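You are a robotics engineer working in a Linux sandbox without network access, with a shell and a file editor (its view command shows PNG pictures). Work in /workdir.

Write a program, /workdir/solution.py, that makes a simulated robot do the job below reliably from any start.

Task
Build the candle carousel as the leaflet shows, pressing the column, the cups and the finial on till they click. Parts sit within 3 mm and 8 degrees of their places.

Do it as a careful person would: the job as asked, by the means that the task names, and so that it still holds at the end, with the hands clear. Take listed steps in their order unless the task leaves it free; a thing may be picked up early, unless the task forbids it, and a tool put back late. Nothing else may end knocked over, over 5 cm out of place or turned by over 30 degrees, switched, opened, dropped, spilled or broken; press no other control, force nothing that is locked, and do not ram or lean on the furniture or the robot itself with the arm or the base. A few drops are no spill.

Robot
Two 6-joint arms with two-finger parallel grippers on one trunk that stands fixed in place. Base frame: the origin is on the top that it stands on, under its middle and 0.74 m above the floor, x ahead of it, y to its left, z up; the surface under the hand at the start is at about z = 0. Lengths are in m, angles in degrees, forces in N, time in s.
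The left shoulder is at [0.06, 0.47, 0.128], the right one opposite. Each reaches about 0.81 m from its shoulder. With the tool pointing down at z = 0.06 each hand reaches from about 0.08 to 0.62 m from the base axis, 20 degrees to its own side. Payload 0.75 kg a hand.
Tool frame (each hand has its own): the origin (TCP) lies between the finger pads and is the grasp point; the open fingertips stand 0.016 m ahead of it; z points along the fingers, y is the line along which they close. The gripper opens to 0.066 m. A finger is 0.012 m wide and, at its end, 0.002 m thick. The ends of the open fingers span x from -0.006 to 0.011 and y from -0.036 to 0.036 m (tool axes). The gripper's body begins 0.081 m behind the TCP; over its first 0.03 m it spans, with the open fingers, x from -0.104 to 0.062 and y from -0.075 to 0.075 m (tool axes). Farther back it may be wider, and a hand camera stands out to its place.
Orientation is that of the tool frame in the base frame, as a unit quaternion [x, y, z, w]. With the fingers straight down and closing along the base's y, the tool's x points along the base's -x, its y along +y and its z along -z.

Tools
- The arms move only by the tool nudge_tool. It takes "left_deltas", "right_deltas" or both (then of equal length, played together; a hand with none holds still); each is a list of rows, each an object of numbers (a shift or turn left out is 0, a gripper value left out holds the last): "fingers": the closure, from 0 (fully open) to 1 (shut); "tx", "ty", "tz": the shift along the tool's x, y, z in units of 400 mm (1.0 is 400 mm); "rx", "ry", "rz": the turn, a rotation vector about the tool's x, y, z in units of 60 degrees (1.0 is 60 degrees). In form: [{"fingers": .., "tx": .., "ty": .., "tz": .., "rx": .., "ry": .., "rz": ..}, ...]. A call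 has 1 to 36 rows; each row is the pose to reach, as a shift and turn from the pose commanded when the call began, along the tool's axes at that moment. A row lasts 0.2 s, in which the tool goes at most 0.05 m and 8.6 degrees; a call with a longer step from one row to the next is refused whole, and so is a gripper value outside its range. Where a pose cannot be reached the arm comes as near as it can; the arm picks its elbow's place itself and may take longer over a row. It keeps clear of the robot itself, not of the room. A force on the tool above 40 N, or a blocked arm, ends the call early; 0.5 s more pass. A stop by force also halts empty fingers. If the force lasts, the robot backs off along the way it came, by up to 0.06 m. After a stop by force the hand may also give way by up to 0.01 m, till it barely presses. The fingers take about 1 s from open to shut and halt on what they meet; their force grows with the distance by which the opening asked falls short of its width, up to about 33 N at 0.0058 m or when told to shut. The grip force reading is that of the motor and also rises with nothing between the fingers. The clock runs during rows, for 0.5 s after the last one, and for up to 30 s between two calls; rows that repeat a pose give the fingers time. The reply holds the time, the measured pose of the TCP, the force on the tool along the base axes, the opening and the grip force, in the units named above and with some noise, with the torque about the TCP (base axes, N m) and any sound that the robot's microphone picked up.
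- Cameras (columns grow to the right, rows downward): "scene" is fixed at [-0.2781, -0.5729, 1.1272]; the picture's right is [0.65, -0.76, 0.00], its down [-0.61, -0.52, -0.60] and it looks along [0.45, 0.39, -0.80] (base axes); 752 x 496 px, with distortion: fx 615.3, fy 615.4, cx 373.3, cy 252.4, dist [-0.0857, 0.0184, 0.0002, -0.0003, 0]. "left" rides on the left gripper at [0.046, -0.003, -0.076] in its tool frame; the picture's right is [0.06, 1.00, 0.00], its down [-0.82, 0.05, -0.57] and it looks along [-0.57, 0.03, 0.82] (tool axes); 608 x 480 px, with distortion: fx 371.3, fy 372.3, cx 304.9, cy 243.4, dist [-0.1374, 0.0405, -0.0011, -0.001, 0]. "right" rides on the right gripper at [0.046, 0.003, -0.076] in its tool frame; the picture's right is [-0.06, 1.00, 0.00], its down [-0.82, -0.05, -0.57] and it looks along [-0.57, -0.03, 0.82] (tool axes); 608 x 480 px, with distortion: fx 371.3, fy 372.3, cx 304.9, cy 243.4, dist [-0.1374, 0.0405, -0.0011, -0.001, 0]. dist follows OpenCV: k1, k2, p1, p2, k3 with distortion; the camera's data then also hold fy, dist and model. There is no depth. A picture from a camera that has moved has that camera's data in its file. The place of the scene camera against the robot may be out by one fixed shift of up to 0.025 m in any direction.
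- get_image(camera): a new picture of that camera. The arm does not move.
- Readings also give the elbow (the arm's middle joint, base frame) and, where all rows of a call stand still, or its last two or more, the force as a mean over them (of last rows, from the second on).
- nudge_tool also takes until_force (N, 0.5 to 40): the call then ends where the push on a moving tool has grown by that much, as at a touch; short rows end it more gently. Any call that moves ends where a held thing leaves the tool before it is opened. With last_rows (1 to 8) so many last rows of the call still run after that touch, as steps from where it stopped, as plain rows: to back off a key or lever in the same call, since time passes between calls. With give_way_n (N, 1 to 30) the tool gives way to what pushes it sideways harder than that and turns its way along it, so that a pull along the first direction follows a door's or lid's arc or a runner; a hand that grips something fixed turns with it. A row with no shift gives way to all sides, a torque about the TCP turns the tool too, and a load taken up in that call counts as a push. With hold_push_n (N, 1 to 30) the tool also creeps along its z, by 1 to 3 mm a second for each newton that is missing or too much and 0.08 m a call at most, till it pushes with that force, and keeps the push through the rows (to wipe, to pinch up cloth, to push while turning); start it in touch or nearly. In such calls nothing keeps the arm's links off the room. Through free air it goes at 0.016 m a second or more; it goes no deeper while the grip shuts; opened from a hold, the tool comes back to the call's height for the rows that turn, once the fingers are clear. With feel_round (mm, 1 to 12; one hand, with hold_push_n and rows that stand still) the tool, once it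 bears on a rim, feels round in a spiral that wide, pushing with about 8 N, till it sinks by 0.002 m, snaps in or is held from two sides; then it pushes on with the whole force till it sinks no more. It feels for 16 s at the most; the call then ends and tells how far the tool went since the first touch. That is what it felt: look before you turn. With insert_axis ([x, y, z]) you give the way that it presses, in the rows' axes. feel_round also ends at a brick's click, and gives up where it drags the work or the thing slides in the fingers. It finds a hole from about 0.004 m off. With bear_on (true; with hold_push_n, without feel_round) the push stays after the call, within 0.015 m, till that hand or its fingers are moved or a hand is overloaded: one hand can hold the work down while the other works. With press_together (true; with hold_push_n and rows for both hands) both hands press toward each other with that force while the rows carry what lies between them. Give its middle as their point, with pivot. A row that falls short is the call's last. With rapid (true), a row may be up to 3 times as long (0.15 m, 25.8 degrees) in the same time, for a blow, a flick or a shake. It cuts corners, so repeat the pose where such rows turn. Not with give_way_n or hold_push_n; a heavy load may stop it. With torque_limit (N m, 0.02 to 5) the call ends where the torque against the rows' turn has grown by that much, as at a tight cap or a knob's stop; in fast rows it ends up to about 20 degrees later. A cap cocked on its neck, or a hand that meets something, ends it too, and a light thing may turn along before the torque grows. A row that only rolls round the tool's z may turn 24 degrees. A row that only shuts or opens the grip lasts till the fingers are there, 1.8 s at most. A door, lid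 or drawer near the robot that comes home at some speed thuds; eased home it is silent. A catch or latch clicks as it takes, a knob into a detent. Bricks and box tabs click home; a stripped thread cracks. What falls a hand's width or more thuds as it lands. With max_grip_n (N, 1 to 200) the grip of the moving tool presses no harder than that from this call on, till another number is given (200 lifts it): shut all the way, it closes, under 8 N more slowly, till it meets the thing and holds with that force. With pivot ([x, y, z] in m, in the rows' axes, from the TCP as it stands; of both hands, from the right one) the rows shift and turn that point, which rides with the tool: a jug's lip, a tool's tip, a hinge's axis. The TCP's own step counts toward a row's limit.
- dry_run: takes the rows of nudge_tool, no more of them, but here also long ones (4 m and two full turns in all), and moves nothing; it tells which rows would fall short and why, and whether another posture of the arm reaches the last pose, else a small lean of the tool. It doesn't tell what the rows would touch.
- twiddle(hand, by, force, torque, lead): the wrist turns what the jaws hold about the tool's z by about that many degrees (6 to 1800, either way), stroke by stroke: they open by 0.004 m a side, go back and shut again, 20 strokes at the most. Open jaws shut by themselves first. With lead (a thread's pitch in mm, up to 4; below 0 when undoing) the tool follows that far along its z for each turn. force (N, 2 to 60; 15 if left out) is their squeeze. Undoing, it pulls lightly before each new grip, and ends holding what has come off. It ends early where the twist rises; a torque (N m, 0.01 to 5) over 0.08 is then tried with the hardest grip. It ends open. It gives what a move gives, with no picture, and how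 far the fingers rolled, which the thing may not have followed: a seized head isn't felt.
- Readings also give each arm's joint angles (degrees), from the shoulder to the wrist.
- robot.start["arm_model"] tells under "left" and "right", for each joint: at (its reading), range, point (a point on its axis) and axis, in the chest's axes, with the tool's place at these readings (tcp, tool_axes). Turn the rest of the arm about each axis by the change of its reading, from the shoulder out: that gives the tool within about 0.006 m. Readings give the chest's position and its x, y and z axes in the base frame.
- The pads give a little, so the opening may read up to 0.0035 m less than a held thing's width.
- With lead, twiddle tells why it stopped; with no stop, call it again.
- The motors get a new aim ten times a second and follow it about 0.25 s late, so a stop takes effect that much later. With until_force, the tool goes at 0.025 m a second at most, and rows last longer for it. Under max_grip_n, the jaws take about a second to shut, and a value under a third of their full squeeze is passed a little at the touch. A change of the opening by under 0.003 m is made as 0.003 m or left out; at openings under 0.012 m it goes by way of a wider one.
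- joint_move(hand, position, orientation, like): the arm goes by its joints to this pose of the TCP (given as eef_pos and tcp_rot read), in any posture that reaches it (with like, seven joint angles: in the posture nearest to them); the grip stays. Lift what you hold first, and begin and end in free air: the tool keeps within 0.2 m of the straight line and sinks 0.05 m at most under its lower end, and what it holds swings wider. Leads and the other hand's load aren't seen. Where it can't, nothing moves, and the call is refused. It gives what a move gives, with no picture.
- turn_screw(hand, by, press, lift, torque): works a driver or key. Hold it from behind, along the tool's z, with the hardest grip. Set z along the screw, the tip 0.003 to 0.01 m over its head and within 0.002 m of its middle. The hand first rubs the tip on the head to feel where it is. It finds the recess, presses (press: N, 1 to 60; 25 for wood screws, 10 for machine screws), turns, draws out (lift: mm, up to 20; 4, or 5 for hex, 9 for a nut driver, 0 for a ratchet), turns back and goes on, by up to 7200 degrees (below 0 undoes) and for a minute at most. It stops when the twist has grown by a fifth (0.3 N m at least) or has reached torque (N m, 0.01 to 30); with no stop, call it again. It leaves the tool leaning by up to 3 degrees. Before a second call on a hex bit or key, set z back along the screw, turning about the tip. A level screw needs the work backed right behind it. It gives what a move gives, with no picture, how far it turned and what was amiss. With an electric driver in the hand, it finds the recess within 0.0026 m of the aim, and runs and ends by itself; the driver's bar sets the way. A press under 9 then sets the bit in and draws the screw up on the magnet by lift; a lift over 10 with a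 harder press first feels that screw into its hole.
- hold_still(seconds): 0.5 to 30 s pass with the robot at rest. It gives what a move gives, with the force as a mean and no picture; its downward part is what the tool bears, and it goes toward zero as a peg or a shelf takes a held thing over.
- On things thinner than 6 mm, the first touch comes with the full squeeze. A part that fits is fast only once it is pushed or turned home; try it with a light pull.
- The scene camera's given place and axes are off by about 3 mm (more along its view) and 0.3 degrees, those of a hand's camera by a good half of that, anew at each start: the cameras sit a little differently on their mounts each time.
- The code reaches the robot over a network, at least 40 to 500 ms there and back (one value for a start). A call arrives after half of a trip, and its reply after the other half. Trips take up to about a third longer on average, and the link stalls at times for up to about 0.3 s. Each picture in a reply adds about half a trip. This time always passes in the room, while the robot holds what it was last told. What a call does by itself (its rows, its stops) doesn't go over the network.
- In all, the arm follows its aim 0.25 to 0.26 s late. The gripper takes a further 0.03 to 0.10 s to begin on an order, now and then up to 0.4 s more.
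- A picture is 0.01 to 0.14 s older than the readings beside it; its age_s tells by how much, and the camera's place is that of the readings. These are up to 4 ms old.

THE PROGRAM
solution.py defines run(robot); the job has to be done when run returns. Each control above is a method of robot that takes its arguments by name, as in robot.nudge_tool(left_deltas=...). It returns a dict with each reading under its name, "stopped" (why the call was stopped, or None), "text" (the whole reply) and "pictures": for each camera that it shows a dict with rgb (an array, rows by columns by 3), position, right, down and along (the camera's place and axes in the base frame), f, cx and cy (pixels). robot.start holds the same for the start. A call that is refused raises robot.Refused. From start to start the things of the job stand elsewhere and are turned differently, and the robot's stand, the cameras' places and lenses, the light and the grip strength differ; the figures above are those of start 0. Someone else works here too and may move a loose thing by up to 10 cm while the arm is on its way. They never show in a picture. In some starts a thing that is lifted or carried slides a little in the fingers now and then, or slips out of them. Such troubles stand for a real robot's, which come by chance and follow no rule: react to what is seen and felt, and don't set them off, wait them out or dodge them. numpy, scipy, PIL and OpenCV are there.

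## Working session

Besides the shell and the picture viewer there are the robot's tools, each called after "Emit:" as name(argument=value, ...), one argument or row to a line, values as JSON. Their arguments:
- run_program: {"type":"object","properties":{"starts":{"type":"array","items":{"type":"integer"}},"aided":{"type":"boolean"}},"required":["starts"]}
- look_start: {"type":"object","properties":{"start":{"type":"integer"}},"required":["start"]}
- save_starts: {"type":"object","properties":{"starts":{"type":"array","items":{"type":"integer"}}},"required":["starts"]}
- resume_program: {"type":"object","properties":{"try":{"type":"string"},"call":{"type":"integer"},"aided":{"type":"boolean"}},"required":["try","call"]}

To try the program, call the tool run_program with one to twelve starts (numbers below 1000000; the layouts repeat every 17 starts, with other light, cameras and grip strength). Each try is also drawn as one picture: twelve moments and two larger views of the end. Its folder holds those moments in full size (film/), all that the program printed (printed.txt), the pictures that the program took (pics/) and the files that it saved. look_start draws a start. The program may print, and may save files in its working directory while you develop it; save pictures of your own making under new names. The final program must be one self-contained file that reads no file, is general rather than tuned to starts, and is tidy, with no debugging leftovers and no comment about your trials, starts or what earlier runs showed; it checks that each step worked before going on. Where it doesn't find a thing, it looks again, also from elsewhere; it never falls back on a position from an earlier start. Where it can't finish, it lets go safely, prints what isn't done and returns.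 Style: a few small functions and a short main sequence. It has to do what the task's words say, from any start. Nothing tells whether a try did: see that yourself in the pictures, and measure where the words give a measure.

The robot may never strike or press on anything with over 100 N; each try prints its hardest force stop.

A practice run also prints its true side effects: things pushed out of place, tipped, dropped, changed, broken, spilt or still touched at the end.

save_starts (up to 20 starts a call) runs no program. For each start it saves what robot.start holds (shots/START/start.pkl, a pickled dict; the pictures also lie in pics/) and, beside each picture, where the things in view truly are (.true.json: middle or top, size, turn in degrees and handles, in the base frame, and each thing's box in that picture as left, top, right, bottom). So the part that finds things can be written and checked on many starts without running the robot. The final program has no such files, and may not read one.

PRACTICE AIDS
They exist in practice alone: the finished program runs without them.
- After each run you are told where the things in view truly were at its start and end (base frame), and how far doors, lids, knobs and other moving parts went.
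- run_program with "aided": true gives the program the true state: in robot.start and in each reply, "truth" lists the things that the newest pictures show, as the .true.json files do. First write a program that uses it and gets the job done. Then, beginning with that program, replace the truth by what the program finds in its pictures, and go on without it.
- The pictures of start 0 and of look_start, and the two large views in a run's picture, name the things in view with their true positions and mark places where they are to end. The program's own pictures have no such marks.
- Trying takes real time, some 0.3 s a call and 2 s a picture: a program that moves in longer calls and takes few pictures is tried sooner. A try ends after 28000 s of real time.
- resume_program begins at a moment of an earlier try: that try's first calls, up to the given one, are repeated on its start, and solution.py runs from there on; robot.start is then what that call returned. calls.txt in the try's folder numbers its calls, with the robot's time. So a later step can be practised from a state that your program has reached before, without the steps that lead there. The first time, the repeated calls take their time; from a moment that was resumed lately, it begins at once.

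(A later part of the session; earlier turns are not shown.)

Emit:
run_program(
  starts=[0],
  aided=true,
)

```text
start 0: the program ran to its end; ended at 34 s after 34 calls; force stops 0; side effects: none; picture: runs/002_start0/film.png
truly, at the start (base frame, m): star base middle [0.337, -0.042, 0.03], turned -90.0 degrees; carousel candle middle [0.303, 0.321, 0.059], turned -90.0 degrees; carousel candle middle [0.303, 0.277, 0.059], turned -90.0 degrees; carousel candle middle [0.303, 0.233, 0.059], turned -90.0 degrees; carousel candle middle [0.303, 0.189, 0.059], turned -90.0 degrees; carousel candle middle [0.303, 0.145, 0.059], turned -90.0 degrees; fan hub middle [0.468, -0.177, 0.033], turned -90.0 degrees; fan vane middle [0.443, 0.32, 0.041], turned 0.0 degrees; fan vane middle [0.443, 0.258, 0.041], turned 0.0 degrees; fan vane middle [0.443, 0.196, 0.041], turned 0.0 degrees; fan vane middle [0.443, -0.28, 0.041], turned 0.0 degrees; fan vane middle [0.443, -0.342, 0.041], turned 0.0 degrees; fan vane middle [0.443, -0.404, 0.041], turned 0.0 degrees; centre column middle [0.394, 0.115, 0.027], turned -168.0 degrees; candle cup middle [0.166, -0.192, 0.015], turned 157.0 degrees; candle cup middle [0.371, -0.212, 0.027], turned 55.0 degrees
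truly, at the end (base frame, m): star base middle [0.337, -0.042, 0.03], turned -90.0 degrees; carousel candle middle [0.303, 0.321, 0.059], turned -90.0 degrees; carousel candle middle [0.303, 0.277, 0.059], turned -90.0 degrees; carousel candle middle [0.303, 0.233, 0.059], turned -90.0 degrees; carousel candle middle [0.303, 0.189, 0.059], turned -90.0 degrees; carousel candle middle [0.303, 0.145, 0.059], turned -90.0 degrees; fan hub middle [0.468, -0.177, 0.033], turned -90.0 degrees; fan vane middle [0.443, 0.32, 0.04], turned 0.0 degrees; fan vane middle [0.443, 0.258, 0.041], turned 0.0 degrees; fan vane middle [0.443, 0.196, 0.04], turned 0.0 degrees; fan vane middle [0.443, -0.28, 0.04], turned 0.0 degrees; fan vane middle [0.443, -0.342, 0.04], turned 0.0 degrees; fan vane middle [0.443, -0.404, 0.04], turned 0.0 degrees; centre column middle [0.394, 0.115, 0.027], turned -170.0 degrees; candle cup middle [0.166, -0.192, 0.015], turned 157.0 degrees; candle cup middle [0.318, -0.217, 0.027], turned 48.0 degrees
d', 'text', 'time', 'left_eef_pos', 'left_tcp_rot', 'left_wrist_force', 'left_moment', 'left_opening', 'left_finger_force', 'left_joint angles', 'left_elbow', 'right_eef_pos', 'right_tcp_rot', 'right_wrist_force', 'right_moment', 'right_opening', 'right_finger_force', 'right_joint angles', 'right_elbow', 'chest position', 'chest axes', 'truth', 'pictures', 'arm_model'])
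right t 1.9 err [ 0.4  3.  -1.8] [ 0.2 -0.3  0.1] None [] [2.1, 2.8, 1.9]
time: 1.9
left_eef_pos: [0.3306, 0.1243, 0.2266]
left_tcp_rot: [0.003, 1.0, 0.007, -0.005]
left_wrist_force: [1.3, -1.6, 1.6]
left_moment: [0.03, 0.07, 0.02]
left_opening: 0.0659
left_finger_force: 0.1
left_joint angles: [52.0, 16.8, 0.0, 67.8, 0.0, 96.4, 51.6]
left_elbow: [0.1491, 0.357, 0.3979]
right_eef_pos: [0.2504, -0.327, 0.2982]
right_tcp_rot: [-0.001, 1.0, 0.002, 0.003]
right_wrist_force: [2.1, 2.8, 1.9]
right_moment: [0.01, -0.05, -0.05]
right_opening: 0.0659
right_finger_force: 0.1
right_joint angles: [36.9, -21.6, 0.0, 98.3, 0.0, 103.0, 36.8]
right_elbow: [0.016, -0.5029, 0.429]
right joints allow a turn about the tool's z of: [130.0, -210.0]
chest position: [-0.0001, 0.0001, 0.1281]
chest axes: [[1.0, 0.0, 0.0], [0.0, 1.0, 0.0], [0.0, 0.0, 1.0]]
taken dict_keys(['stopped', 'text', 'taken', 'truth', 'pictures'])
left t 3.5 err [-3.3  2.2 -1.1] [ 0.4  0.5 -0.1] None [] [-3.1, 5.9, -1.9]
left t 5.1 err [ 3.2 -1.1  0.9] [-0.1 -0.1  0.3] None [] [-4.0, 6.0, -2.5]
left t 6.5 err [  4.7 107.4   1.8] [-0.3 -0.1  0.4] None [] [-1.9, 2.1, -0.4]
left t 7.5 err [ -4.9 107.2  60.5] [-0.3 -0.1  0.4] None [] [-0.5, 2.1, -0.2]
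left t 9.1 err [ -2.3  -2.9 -10.2] [ 0.8  0.5 -0.5] None [] [4.6, -4.9, -0.3]
left t 10.6 err [ 92.5  74.  -59.2] [ -0.2 -39.2   0.3] None [] [-1.9, 3.7, -1.7]
left t 12.5 err [3.9 5.3 4.8] [ 0.1 -0.9 -0.8] None [] [-0.4, 1.8, 0.3]
left t 14.7 err [-1.9  0.  -6.6] [0.3 0.9 0.3] None [] [4.2, -4.1, 0.0]
left t 16.6 err [-3.6 -2.2 -2.8] [-0.6  0.1  0.2] None [] [2.8, -2.4, 0.0]
left t 18.7 err [2.2 2.9 2.9] [-0.3 -0.9 -0.3] None [] [2.1, -2.0, 0.5]
right t 20.6 err [-4.1 -0.2  1.4] [-0.2 -0.3  0.8] None [] [-4.0, -2.5, -2.0]
right t 22.9 err [ 6.9 -1.6  7.3] [ 0.3  0.2 -0.8] None [] [-0.4, -0.4, 1.3]
right t 24.6 err [-6.6  0.6 -5.8] [-0.5  0.5  0.2] None [] [-3.8, -2.6, -0.4]
right t 26.3 err [ 3.9  2.8 -5.6] [-0.1  0.5 -0.2] None [] [3.4, 2.2, 0.4]
right t 29.0 err [-1.9 -0.4 -2.4] [ 0.1  0.2 -0.2] None [] [2.4, 1.2, -1.6]
right t 33.5 err [-1.5 -2.6 -0.6] [-0.2  0.1  0.7] None [] [-1.0, 0.1, -1.6]
```

```bash
cd /workdir; ls runs/002_start0 runs/002_start0/pics | head -60; cat runs/002_start0/calls.txt | head -8; cat > dev/sheet.py <<'E'
import sys,cv2,numpy as np
def sheet(ims,cols=3,out='/tmp/s.png',scale=1.0,labels=None):
    ims=[cv2.resize(i,None,fx=scale,fy=scale,interpolation=cv2.INTER_AREA if scale<1 else cv2.INTER_CUBIC) if scale!=1 else i.copy() for i in ims]
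    h=max(i.shape[0] for i in ims); w=max(i.shape[1] for i in ims)
    rows=(len(ims)+cols-1)//cols
    S=np.zeros((rows*h,cols*w,3),np.uint8)
    for k,i in enumerate(ims):
        i=np.ascontiguousarray(i)
        if labels: cv2.putText(i,str(labels[k]),(3,14),0,0.45,(0,255,255),1)
        S[k//cols*h:k//cols*h+i.shape[0],k%cols*w:k%cols*w+i.shape[1]]=i
    cv2.imwrite(out,S[...,::-1])
E
python3 - <<'E'
import pickle,sys
sys.path.insert(0,'dev')
from sheet import *
L=pickle.load(open('runs/002_start0/log.pkl','rb'))
P=[list(r['pictures'].values())[0] for t,r in L if t.startswith('pic')]
ims=[p['rgb'][::-1,::-1] for p in P[1:]]
sheet(ims[:6],3,'/tmp/a.png')
sheet(ims[6:],3,'/tmp/b.png')
print([r for t,r in L if t.startswith('pic')][1]['taken'])
print([r for t,r in L if t.startswith('pic')][1]['text'])
print([r for t,r in L if t.startswith('move')][3]['text'])
print([r for t,r in L if t.startswith('move')][6]['text'])
E
```

```text
runs/002_start0:
calls.txt
film
film.png
log.pkl
pics
printed.txt
solution.py

runs/002_start0/pics:
000_left.json
000_left.png
000_right.json
000_right.png
000_scene.json
000_scene.png
002_scene.json
002_scene.png
004_left.json
004_left.png
006_left.json
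006_left.png
008_left.json
008_left.png
011_left.json
011_left.png
013_left.json
013_left.png
015_left.json
015_left.png
017_left.json
017_left.png
020_left.json
020_left.png
022_left.json
022_left.png
025_left.json
025_left.png
027_right.json
027_right.png
029_right.json
029_right.png
032_right.json
032_right.png
034_right.json
034_right.png
036_right.json
036_right.png
039_right.json
039_right.png
1 1.9 s nudge_tool
2 2.0 s get_image
3 3.5 s nudge_tool
4 3.7 s get_image
5 5.1 s nudge_tool
6 5.3 s get_image
7 6.5 s nudge_tool
8 6.6 s get_image

taken
time: 6.5
left_eef_pos: [0.4547, 0.0274, 0.2218]
left_tcp_rot: [-0.004, 0.976, -0.002, 0.217]
left_wrist_force: [-1.9, 2.1, -0.4]
left_moment: [-0.09, 0.01, 0.01]
left_opening: 0.0659
left_finger_force: 0.1
left_joint angles: [54.9, 50.3, 0.0, 14.2, -20.5, 99.7, 49.0]
left_elbow: [0.214, 0.25, 0.274]
left hand out of reach, approached as far as the arm can: row 2 (row 2: the arm is stretched; short by 0.026 m and 0.0 degrees)
right_eef_pos: [0.2491, -0.3282, 0.298]
right_tcp_rot: [0.0, 1.0, 0.002, 0.002]
right_wrist_force: [1.0, 2.2, 2.4]
right_moment: [0.01, -0.04, -0.03]
right_opening: 0.0659
right_finger_force: 0.0
right_joint angles: [36.8, -21.9, 0.0, 98.5, 0.0, 103.1, 36.7]
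right_elbow: [0.0149, -0.5039, 0.4291]
left joints allow a turn about the tool's z of: [220.0, -120.0]
chest position: [-0.0001, 0.0001, 0.1281]
chest axes: [[1.0, 0.0, 0.0], [0.0, 1.0, 0.0], [0.0, 0.0, 1.0]]
time: 10.6
left_eef_pos: [0.4225, 0.034, 0.1908]
left_tcp_rot: [-0.002, 0.997, -0.002, 0.08]
left_wrist_force: [-1.9, 3.7, -1.7]
left_moment: [0.01, -0.03, 0.06]
left_opening: 0.0659
left_finger_force: 0.1
left_joint angles: [52.8, 51.1, 0.0, 15.8, -7.6, 107.3, 50.3]
left_elbow: [0.224, 0.2541, 0.27]
left hand out of reach, approached as far as the arm can: row 3 (row 3: the arm is stretched; short by 0.015 m and 4.0 degrees)
right_eef_pos: [0.2489, -0.3285, 0.2978]
right_tcp_rot: [0.0, 1.0, 0.002, 0.002]
right_wrist_force: [2.3, 0.7, 0.7]
right_moment: [-0.04, -0.01, -0.02]
right_opening: 0.0659
right_finger_force: 0.1
right_joint angles: [36.8, -21.9, 0.0, 98.6, 0.1, 103.1, 36.7]
right_elbow: [0.0149, -0.5039, 0.4291]
left joints allow a turn about the tool's z of: [220.0, -120.0]
chest position: [-0.0001, 0.0001, 0.1281]
chest axes: [[1.0, 0.0, 0.0], [0.0, 1.0, 0.0], [0.0, 0.0, 1.0]]
```

View /tmp/a.png

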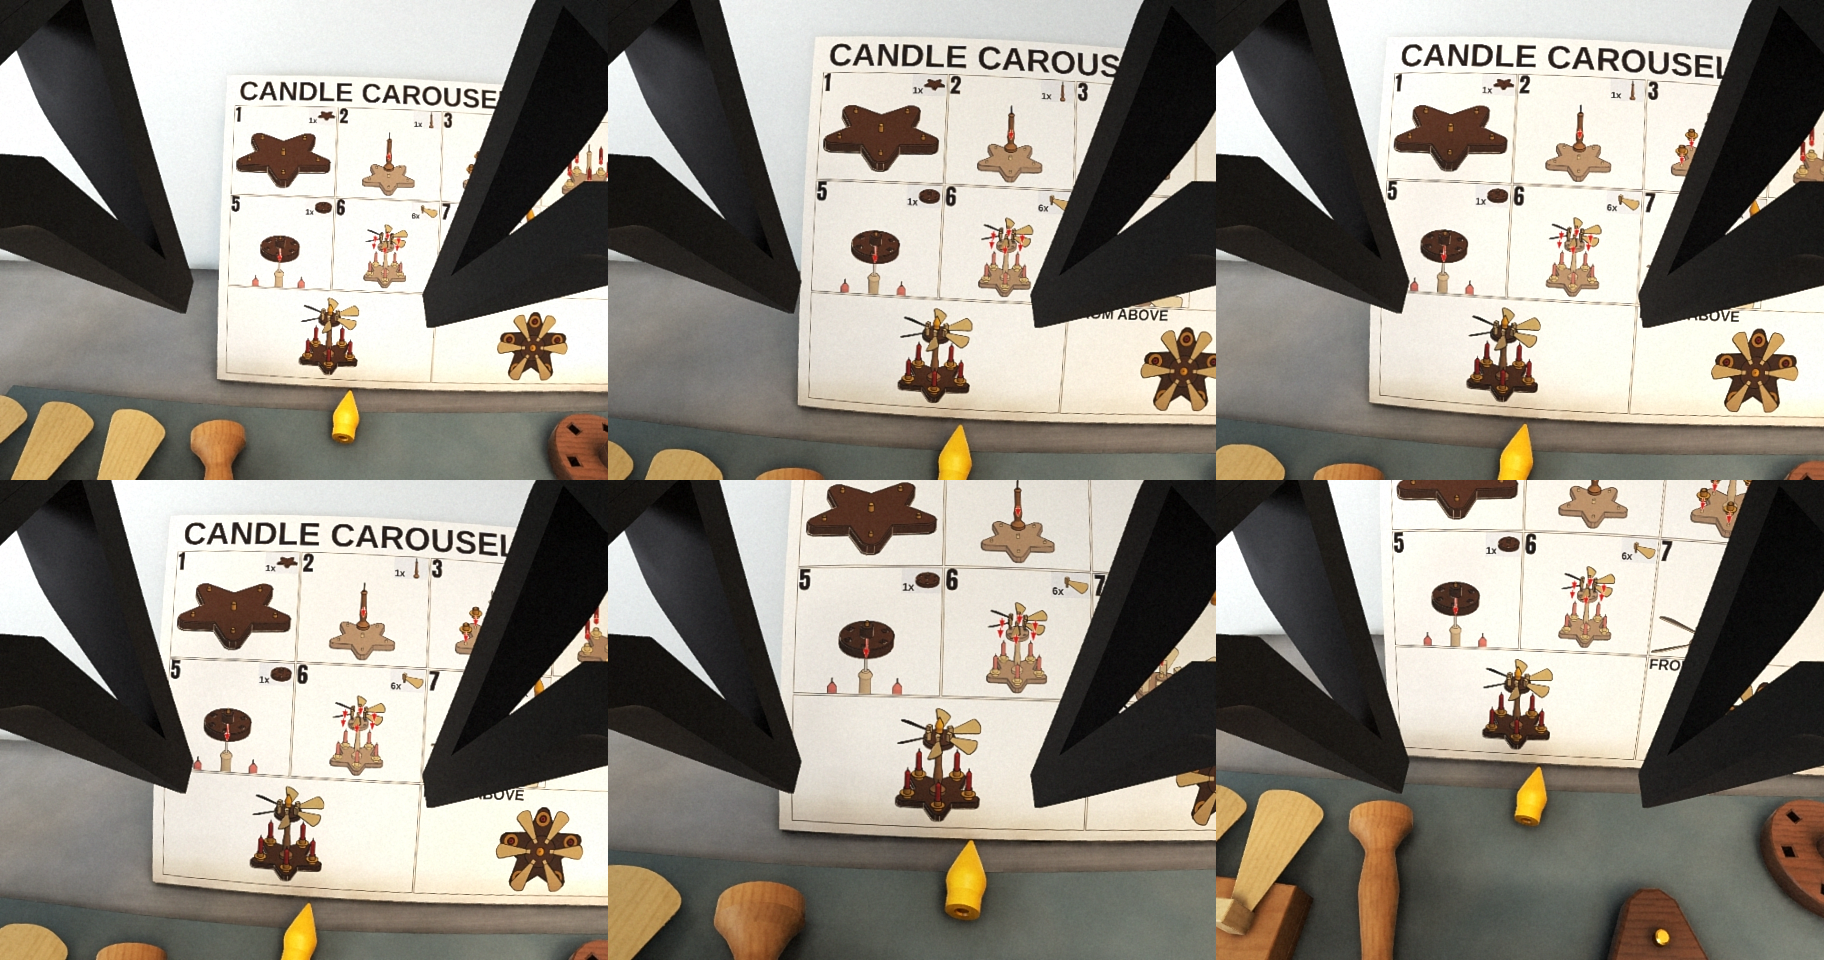

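View /tmp/b.png

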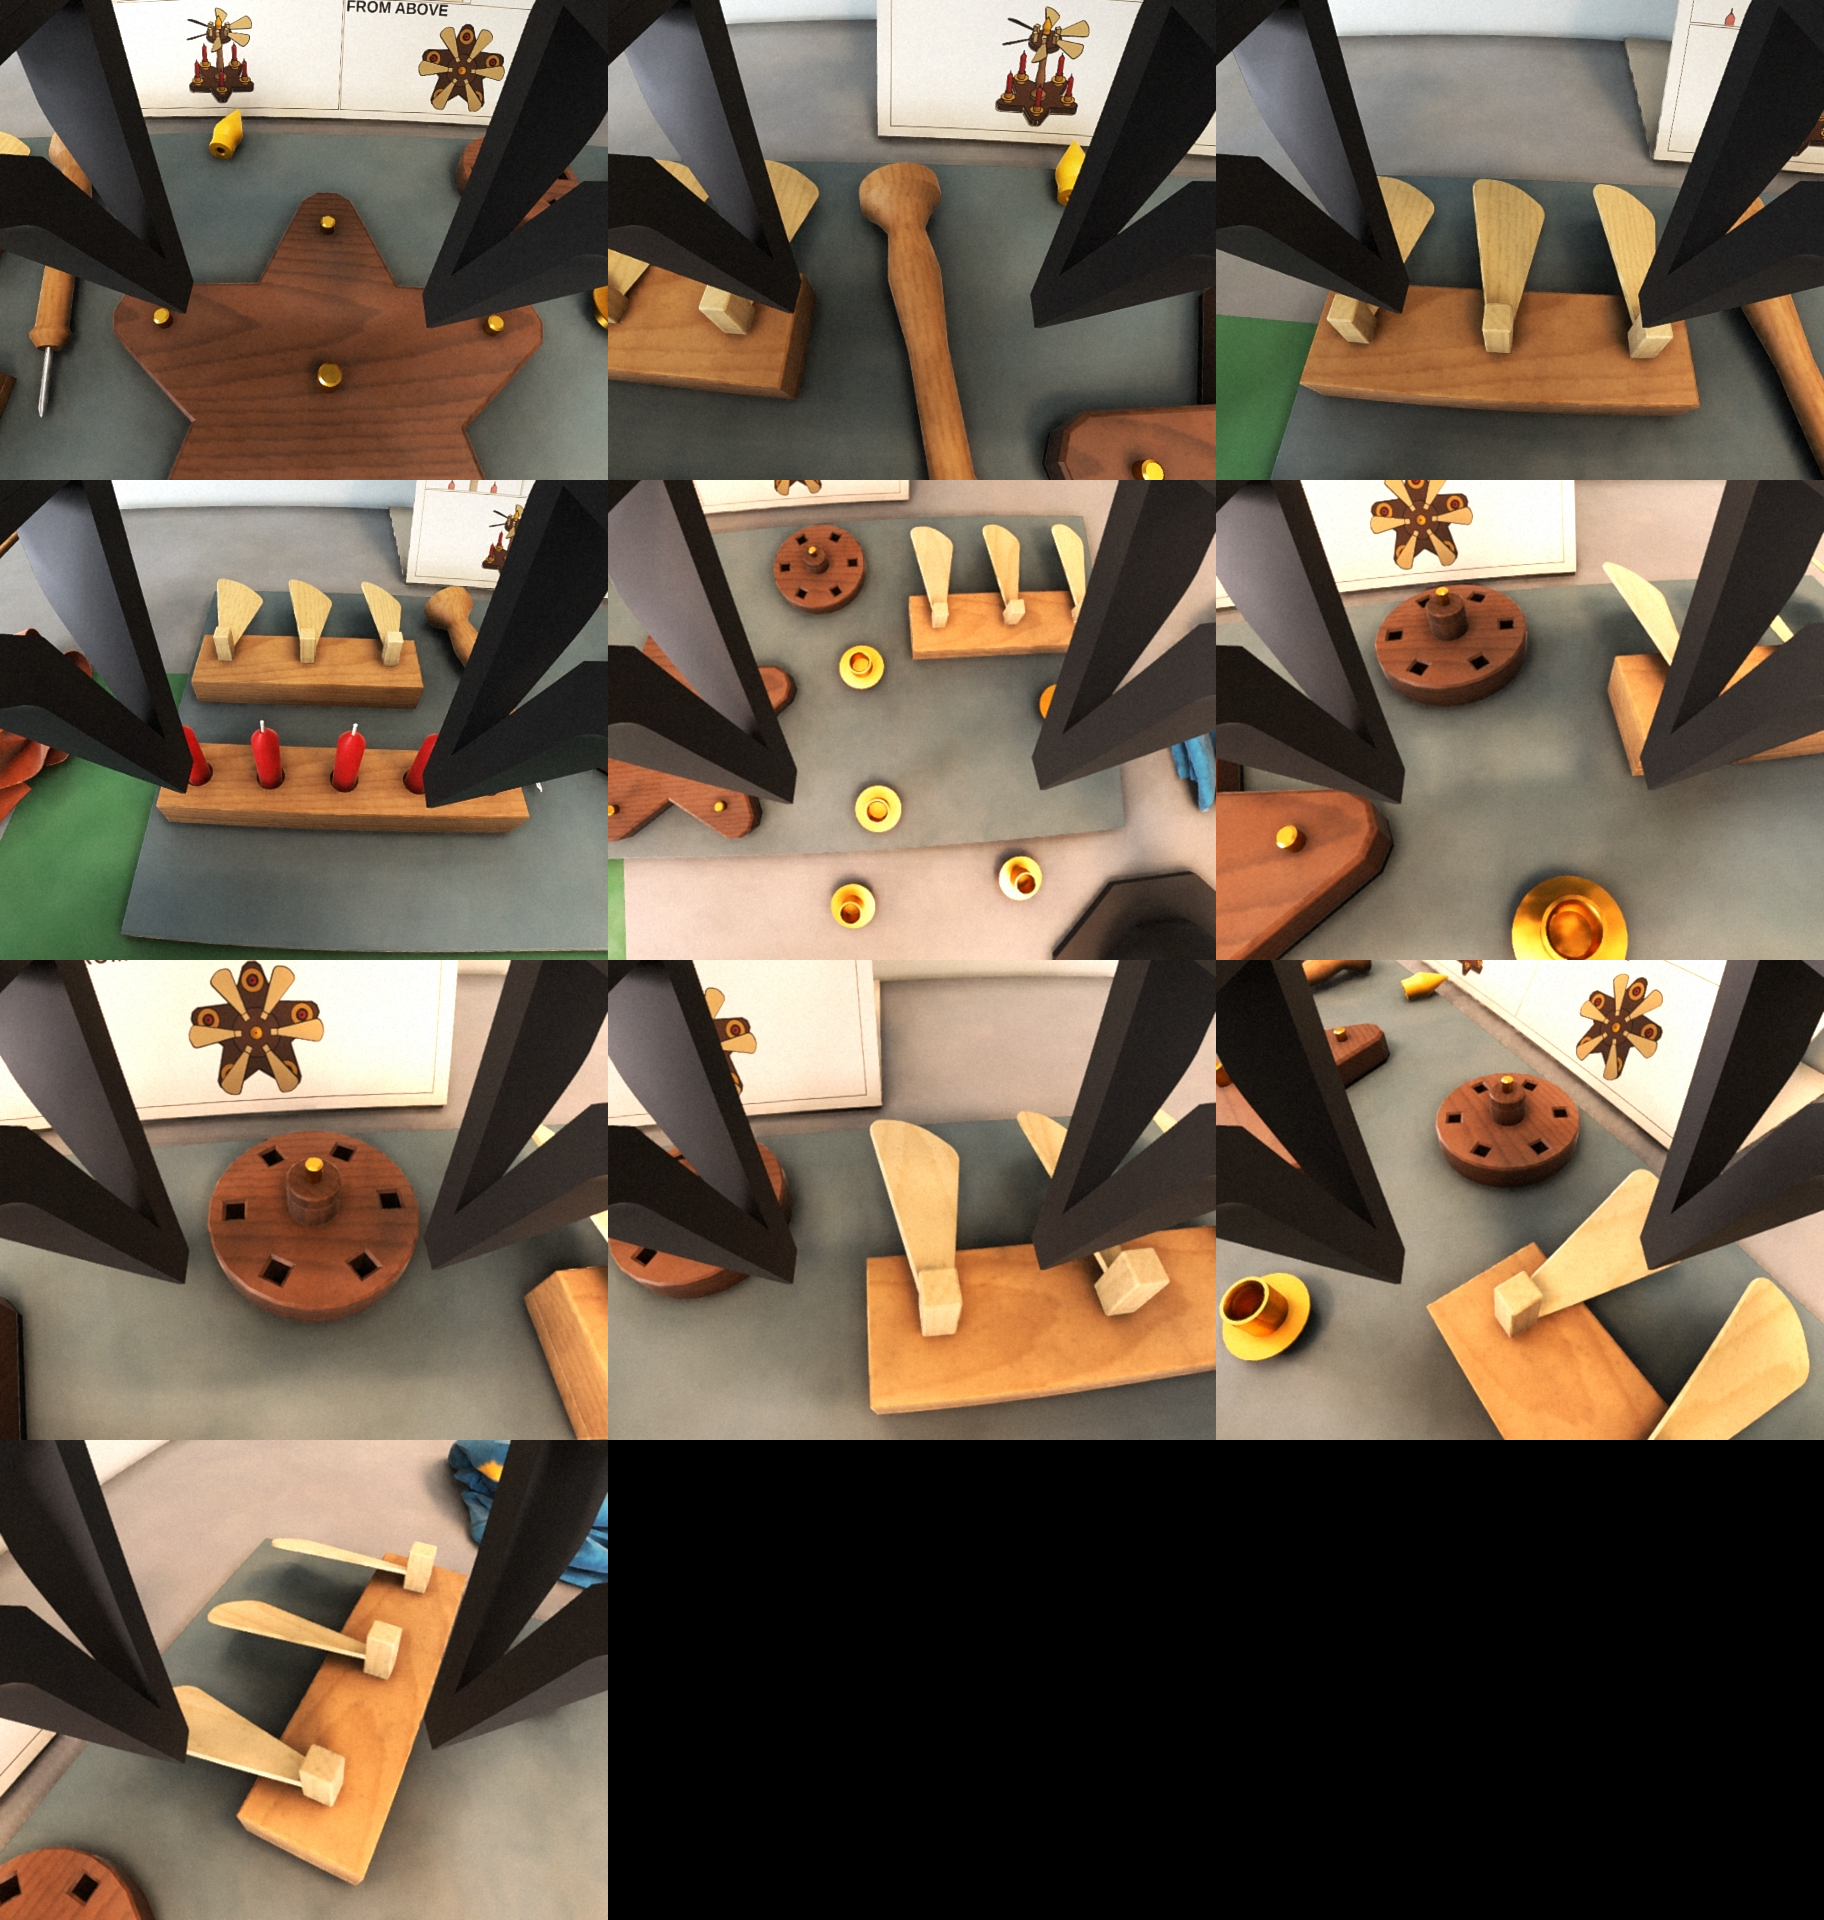

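```bash
cd /workdir; python3 - <<'E'
import pickle,sys
L=pickle.load(open('runs/002_start0/log.pkl','rb'))
P=[r for t,r in L if t.startswith('pic')]
for i in [7,11,12]:
    print(i,type(P[i]['truth']))
    for t in P[i]['truth']: print('  ',t)
print([ (t['name']) for t in L[0][1]['truth']])
print({k:v for k,v in list(P[7]['pictures'].values())[0].items() if k!='rgb'})
import json,glob
names=set()
for f in glob.glob('shots/*/pics/*.true.json'):
    for t in json.load(open(f))['things']: names.add(t['name'])
print(names)
import numpy as np
for s in [0,1,2,5,9]:
    d=pickle.load(open(f'shots/{s}/start.pkl','rb'))
    from scipy.spatial.transform import Rotation as Rot
    for h in ['left','right']:
        p=d['pictures'][h]; R=Rot.from_quat(d[h+'_tcp_rot']).as_matrix()
        print(s,h,p['f'],p['fy'],p['cx'],p['cy'],p['dist'],np.round(R.T@(np.array(p['position'])-d[h+'_eef_pos']),4),np.round(R.T@np.array(p['right']),3),np.round(R.T@np.array(p['along']),3))
E
```

```text
7 <class 'list'>
   {'name': 'star base', 'centre': [0.337, -0.042, 0.03], 'size': [0.22, 0.209, 0.036], 'yaw': -90.0, 'tilt': 0, 'foot_top_z': [0.012, 0.048]}
   {'name': 'carousel candle', 'centre': [0.303, 0.321, 0.059], 'size': [0.014, 0.014, 0.078], 'yaw': -90.0, 'tilt': 0, 'foot_top_z': [0.02, 0.098]}
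   {'name': 'carousel candle', 'centre': [0.303, 0.277, 0.059], 'size': [0.014, 0.014, 0.078], 'yaw': -90.0, 'tilt': 0, 'foot_top_z': [0.02, 0.098]}
   {'name': 'carousel candle', 'centre': [0.303, 0.233, 0.059], 'size': [0.014, 0.014, 0.078], 'yaw': -90.0, 'tilt': 0, 'foot_top_z': [0.02, 0.098]}
   {'name': 'carousel candle', 'centre': [0.303, 0.189, 0.059], 'size': [0.014, 0.014, 0.078], 'yaw': -90.0, 'tilt': 0, 'foot_top_z': [0.02, 0.098]}
   {'name': 'carousel candle', 'centre': [0.303, 0.145, 0.059], 'size': [0.014, 0.014, 0.078], 'yaw': -90.0, 'tilt': 0, 'foot_top_z': [0.02, 0.098]}
   {'name': 'fan hub', 'centre': [0.468, -0.177, 0.033], 'size': [0.083, 0.083, 0.042], 'yaw': -90.0, 'tilt': 0, 'foot_top_z': [0.012, 0.054]}
   {'name': 'fan vane', 'centre': [0.443, 0.32, 0.041], 'size': [0.091, 0.039, 0.04], 'yaw': 0.0, 'tilt': 3, 'foot_top_z': [0.018, 0.063]}
   {'name': 'fan vane', 'centre': [0.443, 0.258, 0.041], 'size': [0.091, 0.039, 0.04], 'yaw': 0.0, 'tilt': 3, 'foot_top_z': [0.018, 0.063]}
   {'name': 'fan vane', 'centre': [0.443, 0.196, 0.041], 'size': [0.091, 0.039, 0.04], 'yaw': 0.0, 'tilt': 3, 'foot_top_z': [0.018, 0.063]}
   {'name': 'fan vane', 'centre': [0.443, -0.28, 0.041], 'size': [0.091, 0.039, 0.04], 'yaw': 0.0, 'tilt': 3, 'foot_top_z': [0.018, 0.063]}
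   {'name': 'fan vane', 'centre': [0.443, -0.342, 0.041], 'size': [0.091, 0.039, 0.04], 'yaw': 0.0, 'tilt': 3, 'foot_top_z': [0.018, 0.063]}
   {'name': 'fan vane', 'centre': [0.443, -0.404, 0.041], 'size': [0.091, 0.039, 0.04], 'yaw': 0.0, 'tilt': 3, 'foot_top_z': [0.018, 0.063]}
   {'name': 'centre column', 'centre': [0.394, 0.115, 0.027], 'size': [0.042, 0.042, 0.18], 'yaw': -168.0, 'tilt': 95, 'foot_top_z': [-0.002, 0.055]}
   {'name': 'candle cup', 'centre': [0.166, -0.192, 0.015], 'size': [0.038, 0.038, 0.029], 'yaw': 157.0, 'tilt': 0, 'foot_top_z': [0.0, 0.029]}
   {'name': 'candle cup', 'centre': [0.371, -0.212, 0.027], 'size': [0.038, 0.038, 0.029], 'yaw': 55.0, 'tilt': 0, 'foot_top_z': [0.012, 0.041]}
11 <class 'list'>
   {'name': 'star base', 'centre': [0.337, -0.042, 0.03], 'size': [0.22, 0.209, 0.036], 'yaw': -90.0, 'tilt': 0, 'foot_top_z': [0.012, 0.048]}
   {'name': 'carousel candle', 'centre': [0.303, 0.321, 0.059], 'size': [0.014, 0.014, 0.078], 'yaw': -90.0, 'tilt': 0, 'foot_top_z': [0.02, 0.098]}
   {'name': 'carousel candle', 'centre': [0.303, 0.277, 0.059], 'size': [0.014, 0.014, 0.078], 'yaw': -90.0, 'tilt': 0, 'foot_top_z': [0.02, 0.098]}
   {'name': 'carousel candle', 'centre': [0.303, 0.233, 0.059], 'size': [0.014, 0.014, 0.078], 'yaw': -90.0, 'tilt': 0, 'foot_top_z': [0.02, 0.098]}
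   {'name': 'carousel candle', 'centre': [0.303, 0.189, 0.059], 'size': [0.014, 0.014, 0.078], 'yaw': -90.0, 'tilt': 0, 'foot_top_z': [0.02, 0.098]}
   {'name': 'carousel candle', 'centre': [0.303, 0.145, 0.059], 'size': [0.014, 0.014, 0.078], 'yaw': -90.0, 'tilt': 0, 'foot_top_z': [0.02, 0.098]}
   {'name': 'fan hub', 'centre': [0.468, -0.177, 0.033], 'size': [0.083, 0.083, 0.042], 'yaw': -90.0, 'tilt': 0, 'foot_top_z': [0.012, 0.054]}
   {'name': 'fan vane', 'centre': [0.443, 0.32, 0.041], 'size': [0.091, 0.039, 0.04], 'yaw': 0.0, 'tilt': 3, 'foot_top_z': [0.018, 0.063]}
   {'name': 'fan vane', 'centre': [0.443, 0.258, 0.041], 'size': [0.091, 0.039, 0.04], 'yaw': 0.0, 'tilt': 3, 'foot_top_z': [0.018, 0.063]}
   {'name': 'fan vane', 'centre': [0.443, 0.196, 0.041], 'size': [0.091, 0.039, 0.04], 'yaw': 0.0, 'tilt': 3, 'foot_top_z': [0.018, 0.063]}
   {'name': 'fan vane', 'centre': [0.443, -0.28, 0.041], 'size': [0.091, 0.039, 0.04], 'yaw': 0.0, 'tilt': 3, 'foot_top_z': [0.018, 0.063]}
   {'name': 'fan vane', 'centre': [0.443, -0.342, 0.041], 'size': [0.091, 0.039, 0.04], 'yaw': 0.0, 'tilt': 3, 'foot_top_z': [0.018, 0.063]}
   {'name': 'fan vane', 'centre': [0.443, -0.404, 0.041], 'size': [0.091, 0.039, 0.04], 'yaw': 0.0, 'tilt': 3, 'foot_top_z': [0.018, 0.063]}
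   {'name': 'centre column', 'centre': [0.394, 0.115, 0.027], 'size': [0.042, 0.042, 0.18], 'yaw': -168.0, 'tilt': 95, 'foot_top_z': [-0.002, 0.055]}
   {'name': 'candle cup', 'centre': [0.166, -0.192, 0.015], 'size': [0.038, 0.038, 0.029], 'yaw': 157.0, 'tilt': 0, 'foot_top_z': [0.0, 0.029]}
   {'name': 'candle cup', 'centre': [0.371, -0.212, 0.027], 'size': [0.038, 0.038, 0.029], 'yaw': 55.0, 'tilt': 0, 'foot_top_z': [0.012, 0.041]}
12 <class 'list'>
   {'name': 'star base', 'centre': [0.337, -0.042, 0.03], 'size': [0.22, 0.209, 0.036], 'yaw': -90.0, 'tilt': 0, 'foot_top_z': [0.012, 0.048]}
   {'name': 'carousel candle', 'centre': [0.303, 0.321, 0.059], 'size': [0.014, 0.014, 0.078], 'yaw': -90.0, 'tilt': 0, 'foot_top_z': [0.02, 0.098]}
   {'name': 'carousel candle', 'centre': [0.303, 0.277, 0.059], 'size': [0.014, 0.014, 0.078], 'yaw': -90.0, 'tilt': 0, 'foot_top_z': [0.02, 0.098]}
   {'name': 'carousel candle', 'centre': [0.303, 0.233, 0.059], 'size': [0.014, 0.014, 0.078], 'yaw': -90.0, 'tilt': 0, 'foot_top_z': [0.02, 0.098]}
   {'name': 'carousel candle', 'centre': [0.303, 0.189, 0.059], 'size': [0.014, 0.014, 0.078], 'yaw': -90.0, 'tilt': 0, 'foot_top_z': [0.02, 0.098]}
   {'name': 'carousel candle', 'centre': [0.303, 0.145, 0.059], 'size': [0.014, 0.014, 0.078], 'yaw': -90.0, 'tilt': 0, 'foot_top_z': [0.02, 0.098]}
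   {'name': 'fan hub', 'centre': [0.468, -0.177, 0.033], 'size': [0.083, 0.083, 0.042], 'yaw': -90.0, 'tilt': 0, 'foot_top_z': [0.012, 0.054]}
   {'name': 'fan vane', 'centre': [0.443, 0.32, 0.04], 'size': [0.091, 0.039, 0.04], 'yaw': 0.0, 'tilt': 3, 'foot_top_z': [0.018, 0.063]}
   {'name': 'fan vane', 'centre': [0.443, 0.258, 0.041], 'size': [0.091, 0.039, 0.04], 'yaw': 0.0, 'tilt': 3, 'foot_top_z': [0.018, 0.063]}
   {'name': 'fan vane', 'centre': [0.443, 0.196, 0.04], 'size': [0.091, 0.039, 0.04], 'yaw': 0.0, 'tilt': 3, 'foot_top_z': [0.018, 0.063]}
   {'name': 'fan vane', 'centre': [0.443, -0.28, 0.04], 'size': [0.091, 0.039, 0.04], 'yaw': 0.0, 'tilt': 3, 'foot_top_z': [0.018, 0.063]}
   {'name': 'fan vane', 'centre': [0.443, -0.342, 0.04], 'size': [0.091, 0.039, 0.04], 'yaw': 0.0, 'tilt': 3, 'foot_top_z': [0.018, 0.063]}
   {'name': 'fan vane', 'centre': [0.443, -0.404, 0.04], 'size': [0.091, 0.039, 0.04], 'yaw': 0.0, 'tilt': 3, 'foot_top_z': [0.018, 0.063]}
   {'name': 'centre column', 'centre': [0.394, 0.115, 0.027], 'size': [0.042, 0.042, 0.18], 'yaw': -168.0, 'tilt': 95, 'foot_top_z': [-0.002, 0.055]}
   {'name': 'candle cup', 'centre': [0.166, -0.192, 0.015], 'size': [0.038, 0.038, 0.029], 'yaw': 157.0, 'tilt': 0, 'foot_top_z': [0.0, 0.029]}
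   {'name': 'candle cup', 'centre': [0.318, -0.217, 0.027], 'size': [0.038, 0.038, 0.029], 'yaw': 48.0, 'tilt': 0, 'foot_top_z': [0.012, 0.041]}
['star base', 'carousel candle', 'carousel candle', 'carousel candle', 'carousel candle', 'carousel candle', 'fan hub', 'fan vane', 'fan vane', 'fan vane', 'fan vane', 'fan vane', 'fan vane', 'centre column', 'candle cup', 'candle cup']
{'position': array([ 0.2863, -0.0366,  0.2   ]), 'right': array([-0.0459,  0.9989,  0.0014]), 'down': array([0.8095, 0.0364, 0.586 ]), 'along': array([ 0.5854,  0.0281, -0.8103]), 'f': 371.3, 'cx': 304.9, 'cy': 243.4, 'fy': 372.3, 'dist': array([-0.1374,  0.0405, -0.0011, -0.001 ,  0.    ]), 'model': 'radial', 'age_s': 0.051}
{'fan hub', 'carousel candle', 'star base', 'fan vane', 'centre column', 'candle cup'}
0 left 371.3 372.3 304.9 243.4 [-0.1374  0.0405 -0.0011 -0.001   0.    ] [ 0.0461 -0.0023 -0.0761] [ 0.06   0.998 -0.002] [-0.572  0.036  0.819]
0 right 371.3 372.3 304.9 243.4 [-0.1374  0.0405 -0.0011 -0.001   0.    ] [ 0.0475  0.0028 -0.0755] [-0.06   0.998 -0.001] [-0.572 -0.033  0.819]
1 left 371.3 372.3 304.9 243.4 [-0.1374  0.0405 -0.0011 -0.001   0.    ] [ 0.0467 -0.0034 -0.076 ] [ 0.058  0.998 -0.   ] [-0.573  0.034  0.819]
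1 right 371.3 372.3 304.9 243.4 [-0.1374  0.0405 -0.0011 -0.001   0.    ] [ 0.0447  0.0026 -0.0754] [-0.06   0.998 -0.   ] [-0.573 -0.034  0.819]
2 left 371.3 372.3 304.9 243.4 [-0.1374  0.0405 -0.0011 -0.001   0.    ] [ 0.0475 -0.0031 -0.0762] [0.058 0.998 0.   ] [-0.574  0.034  0.818]
2 right 371.3 372.3 304.9 243.4 [-0.1374  0.0405 -0.0011 -0.001   0.    ] [ 0.0457  0.0017 -0.0754] [-0.061  0.998 -0.   ] [-0.575 -0.035  0.818]
5 left 371.3 372.3 304.9 243.4 [-0.1374  0.0405 -0.0011 -0.001   0.    ] [ 0.0457 -0.0027 -0.076 ] [ 0.061  0.998 -0.001] [-0.574  0.036  0.818]
5 right 371.3 372.3 304.9 243.4 [-0.1374  0.0405 -0.0011 -0.001   0.    ] [ 0.0468  0.0041 -0.0754] [-0.058  0.998  0.   ] [-0.574 -0.034  0.818]
9 left 371.3 372.3 304.9 243.4 [-0.1374  0.0405 -0.0011 -0.001   0.    ] [ 0.0473 -0.0027 -0.0763] [0.06  0.998 0.003] [-0.573  0.032  0.819]
9 right 371.3 372.3 304.9 243.4 [-0.1374  0.0405 -0.0011 -0.001   0.    ] [ 0.0464  0.0016 -0.0752] [-0.061  0.998  0.001] [-0.574 -0.035  0.818]
```

```bash
cd /workdir; cat > dev/kin.py <<'E'
import numpy as np
from scipy.spatial.transform import Rotation as Rot
SIGN={'left':-1,'right':1}
SHOULDER={'left':np.array([0.06,0.47,0.128]),'right':np.array([0.06,-0.47,0.128])}
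UPPER,BEND,FORE,HAND=0.30585,11.227,0.3,0.1997
LIMITS=np.array([[-175,175],[-104,70],[2,178],[-175,175],[-105,126],[-175,175]])
def rot(axis,a): 
    c,s=np.cos(np.radians(a)),np.sin(np.radians(a))
    return np.array({'x':[[1,0,0],[0,c,-s],[0,s,c]],'y':[[c,0,s],[0,1,0],[-s,0,c]],'z':[[c,-s,0],[s,c,0],[0,0,1]]}[axis])
def rz(a): return rot('z',a)
def ry(a): return rot('y',a)
def rx(a): return rot('x',a)
def pose(R=np.eye(3),p=(0,0,0)):
    T=np.eye(4); T[:3,:3]=R; T[:3,3]=p; return T
def fk(h,q,full=False):
    s=SIGN[h]; A=rz(s*q[0]); S=SHOULDER[h]
    E=S+A@ry(q[1]+BEND)[:,2]*UPPER
    B=A@ry(q[1]+q[2]); Wr=E+B[:,2]*FORE
    C=B@rz(s*q[3]); R=C@ry(q[4])@rz(s*q[5])
    T=pose(R,Wr+R[:,2]*HAND)
    if full: return T,np.array([S,S,E,Wr,Wr,Wr]),np.array([[0,0,s],A[:,1],A[:,1],s*B[:,2],C[:,1],s*R[:,2]])
    return T
def ik(h,T):
    s=SIGN[h]; R=T[:3,:3]; w=T[:3,3]-R[:,2]*HAND-SHOULDER[h]; d=np.linalg.norm(w)
    c=(d*d-UPPER**2-FORE**2)/(2*UPPER*FORE)
    if abs(c)>1: return []
    e=np.arccos(c); az=np.degrees(np.arctan2(w[1],w[0]))
    up=np.degrees(np.arctan2(np.hypot(w[0],w[1]),w[2])-np.arctan2(FORE*np.sin(e),UPPER+FORE*c))
    q2=up-BEND; q3=np.degrees(e)+BEND
    M=(rz(az)@ry(q2+q3)).T@R; out=[]
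    for f in (1,-1):
        b=f*np.degrees(np.arccos(np.clip(M[2,2],-1,1)))
        a=np.degrees(np.arctan2(f*M[1,2],f*M[0,2])); g=np.degrees(np.arctan2(f*M[2,1],-f*M[2,0]))
        q=np.array([s*az,q2,q3,s*a,b,s*g])
        if np.all(q>=LIMITS[:,0]) and np.all(q<=LIMITS[:,1]): out.append(q)
    return out
def tool(p,az,lean):
    """tool pointing down, leaned by lean toward azimuth az (camera behind when lean=0)"""
    return pose(rz(az)@ry(180-lean),p)
def q6(q7): return np.delete(np.array(q7,float),2)
def q7(q): return [float(v) for v in np.insert(q,2,0)]
E
python3 - <<'E'
import sys,pickle; sys.path.insert(0,'dev')
from kin import *
L=pickle.load(open('runs/002_start0/log.pkl','rb'))
for t,r in L:
    if t=='move':
        for h in ['left','right']:
            q=q6(r[h+'_joint angles']); T=fk(h,q); R=Rot.from_quat(r[h+'_tcp_rot']).as_matrix()
            print(h,np.round((T[:3,3]-r[h+'_eef_pos'])*1000,1),np.round(Rot.from_matrix(T[:3,:3]@R.T).as_rotvec(degrees=True),2),np.round(ik(h,pose(R,r[h+'_eef_pos']))[0]-q,1),end=' | ')
        print()
import cv2
from sheet import *
ims=[]
for s in [0,1,2,5,9,12]:
    d=pickle.load(open(f'shots/{s}/start.pkl','rb'))
    ims.append(d['pictures']['left']['rgb'][130:210,140:460])
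sheet(ims,2,'/tmp/a.png',2)
E
```

```text
left [-0.4 -0.2 -0.1] [-0.02  0.05 -0.06] [-0.  0. -0. -0.  0.  0.] | right [-0.1 -0.1 -0. ] [-0.05  0.1  -0.01] [ 0.  -0.   0.  -0.  -0.1  0. ] | 
left [0.2 0.1 0.1] [-0.01  0.08  0.  ] [ 0.1 -0.   0.1 -0.1 -0.1  0.1] | right [ 0.1 -0.3 -0.2] [-0.11  0.18  0.1 ] [ 0.1 -0.1  0.  -0.  -0.1  0.2] | 
left [0.1 0.3 0.1] [-0.01 -0.    0.03] [ 0.   0.1 -0.1  0.   0.  -0. ] | right [ 0.2 -0.2 -0.1] [-0.11  0.07  0.1 ] [ 0.  -0.1  0.   0.  -0.1  0.1] | Traceback (most recent call last):
  File "<stdin>", line 8, in <module>
IndexError: list index out of range
```

View /tmp/a.png

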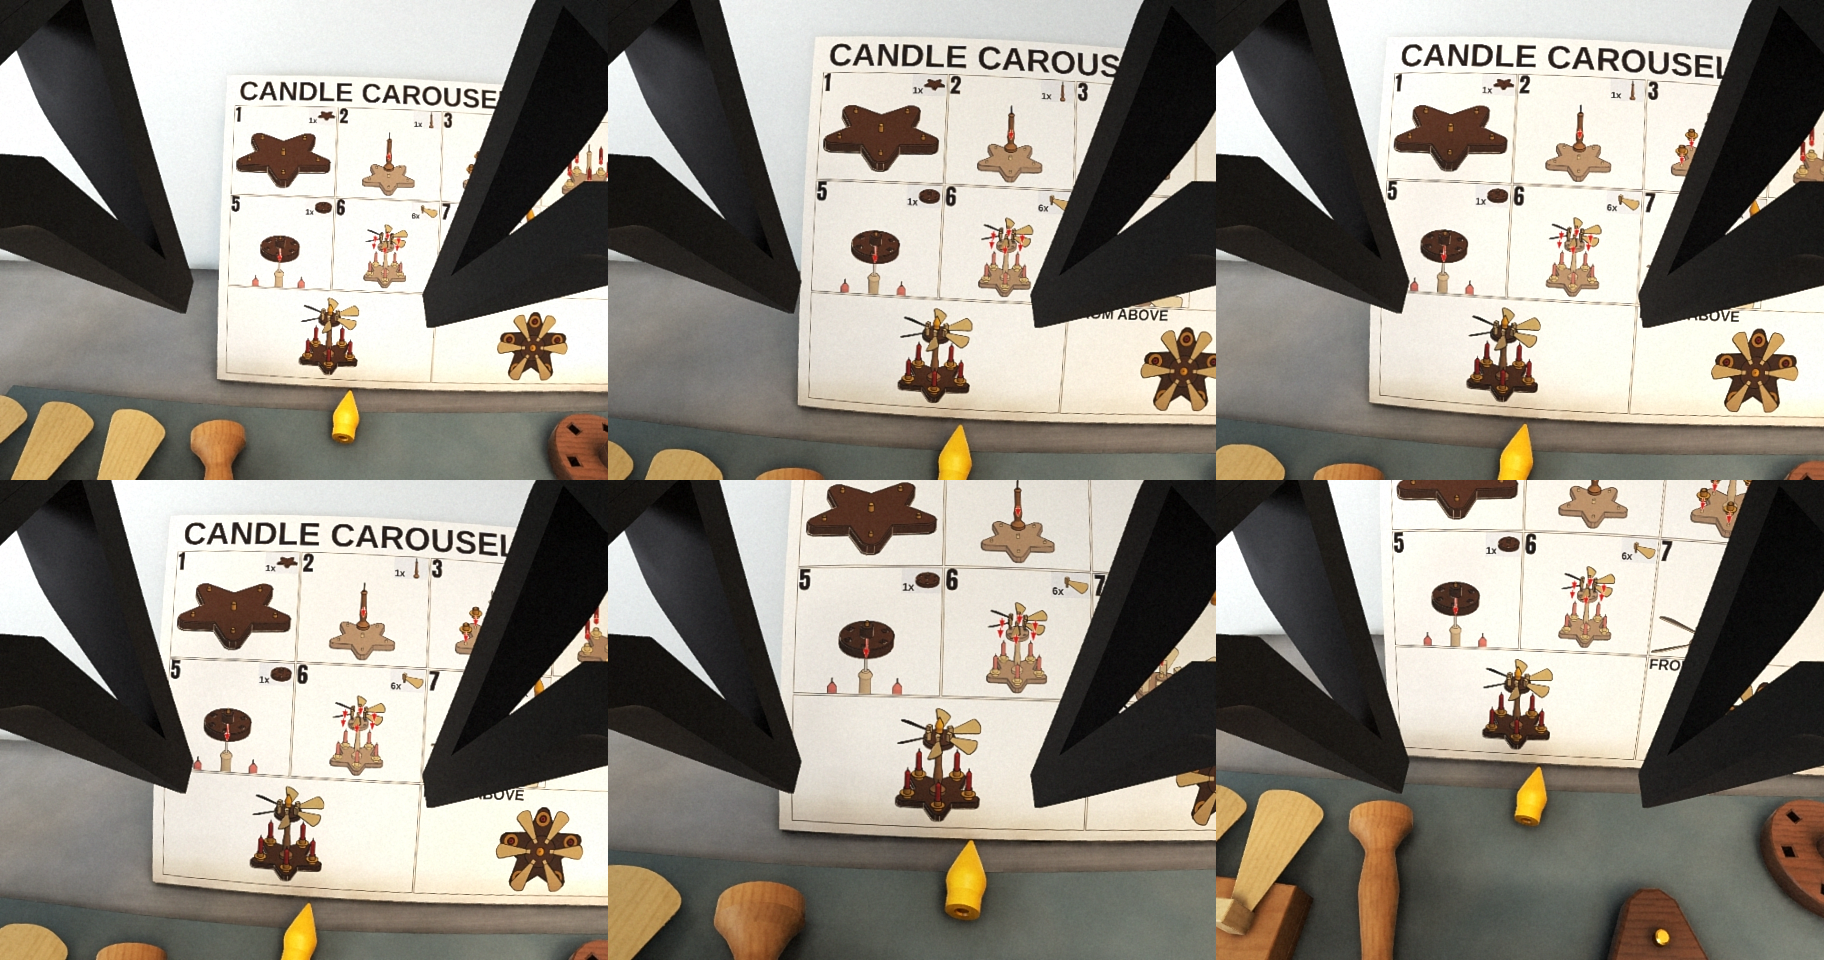

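```bash
cd /workdir; rm /tmp/a.png; python3 - <<'E'
import sys,pickle; sys.path.insert(0,'dev')
import cv2
from sheet import *
ims=[]
for s in [0,1,2,5,9,12]:
    d=pickle.load(open(f'shots/{s}/start.pkl','rb'))
    ims.append(d['pictures']['left']['rgb'][130:210,140:460])
sheet(ims,2,'/tmp/a.png',2)
E
```

```text
(no output)
```

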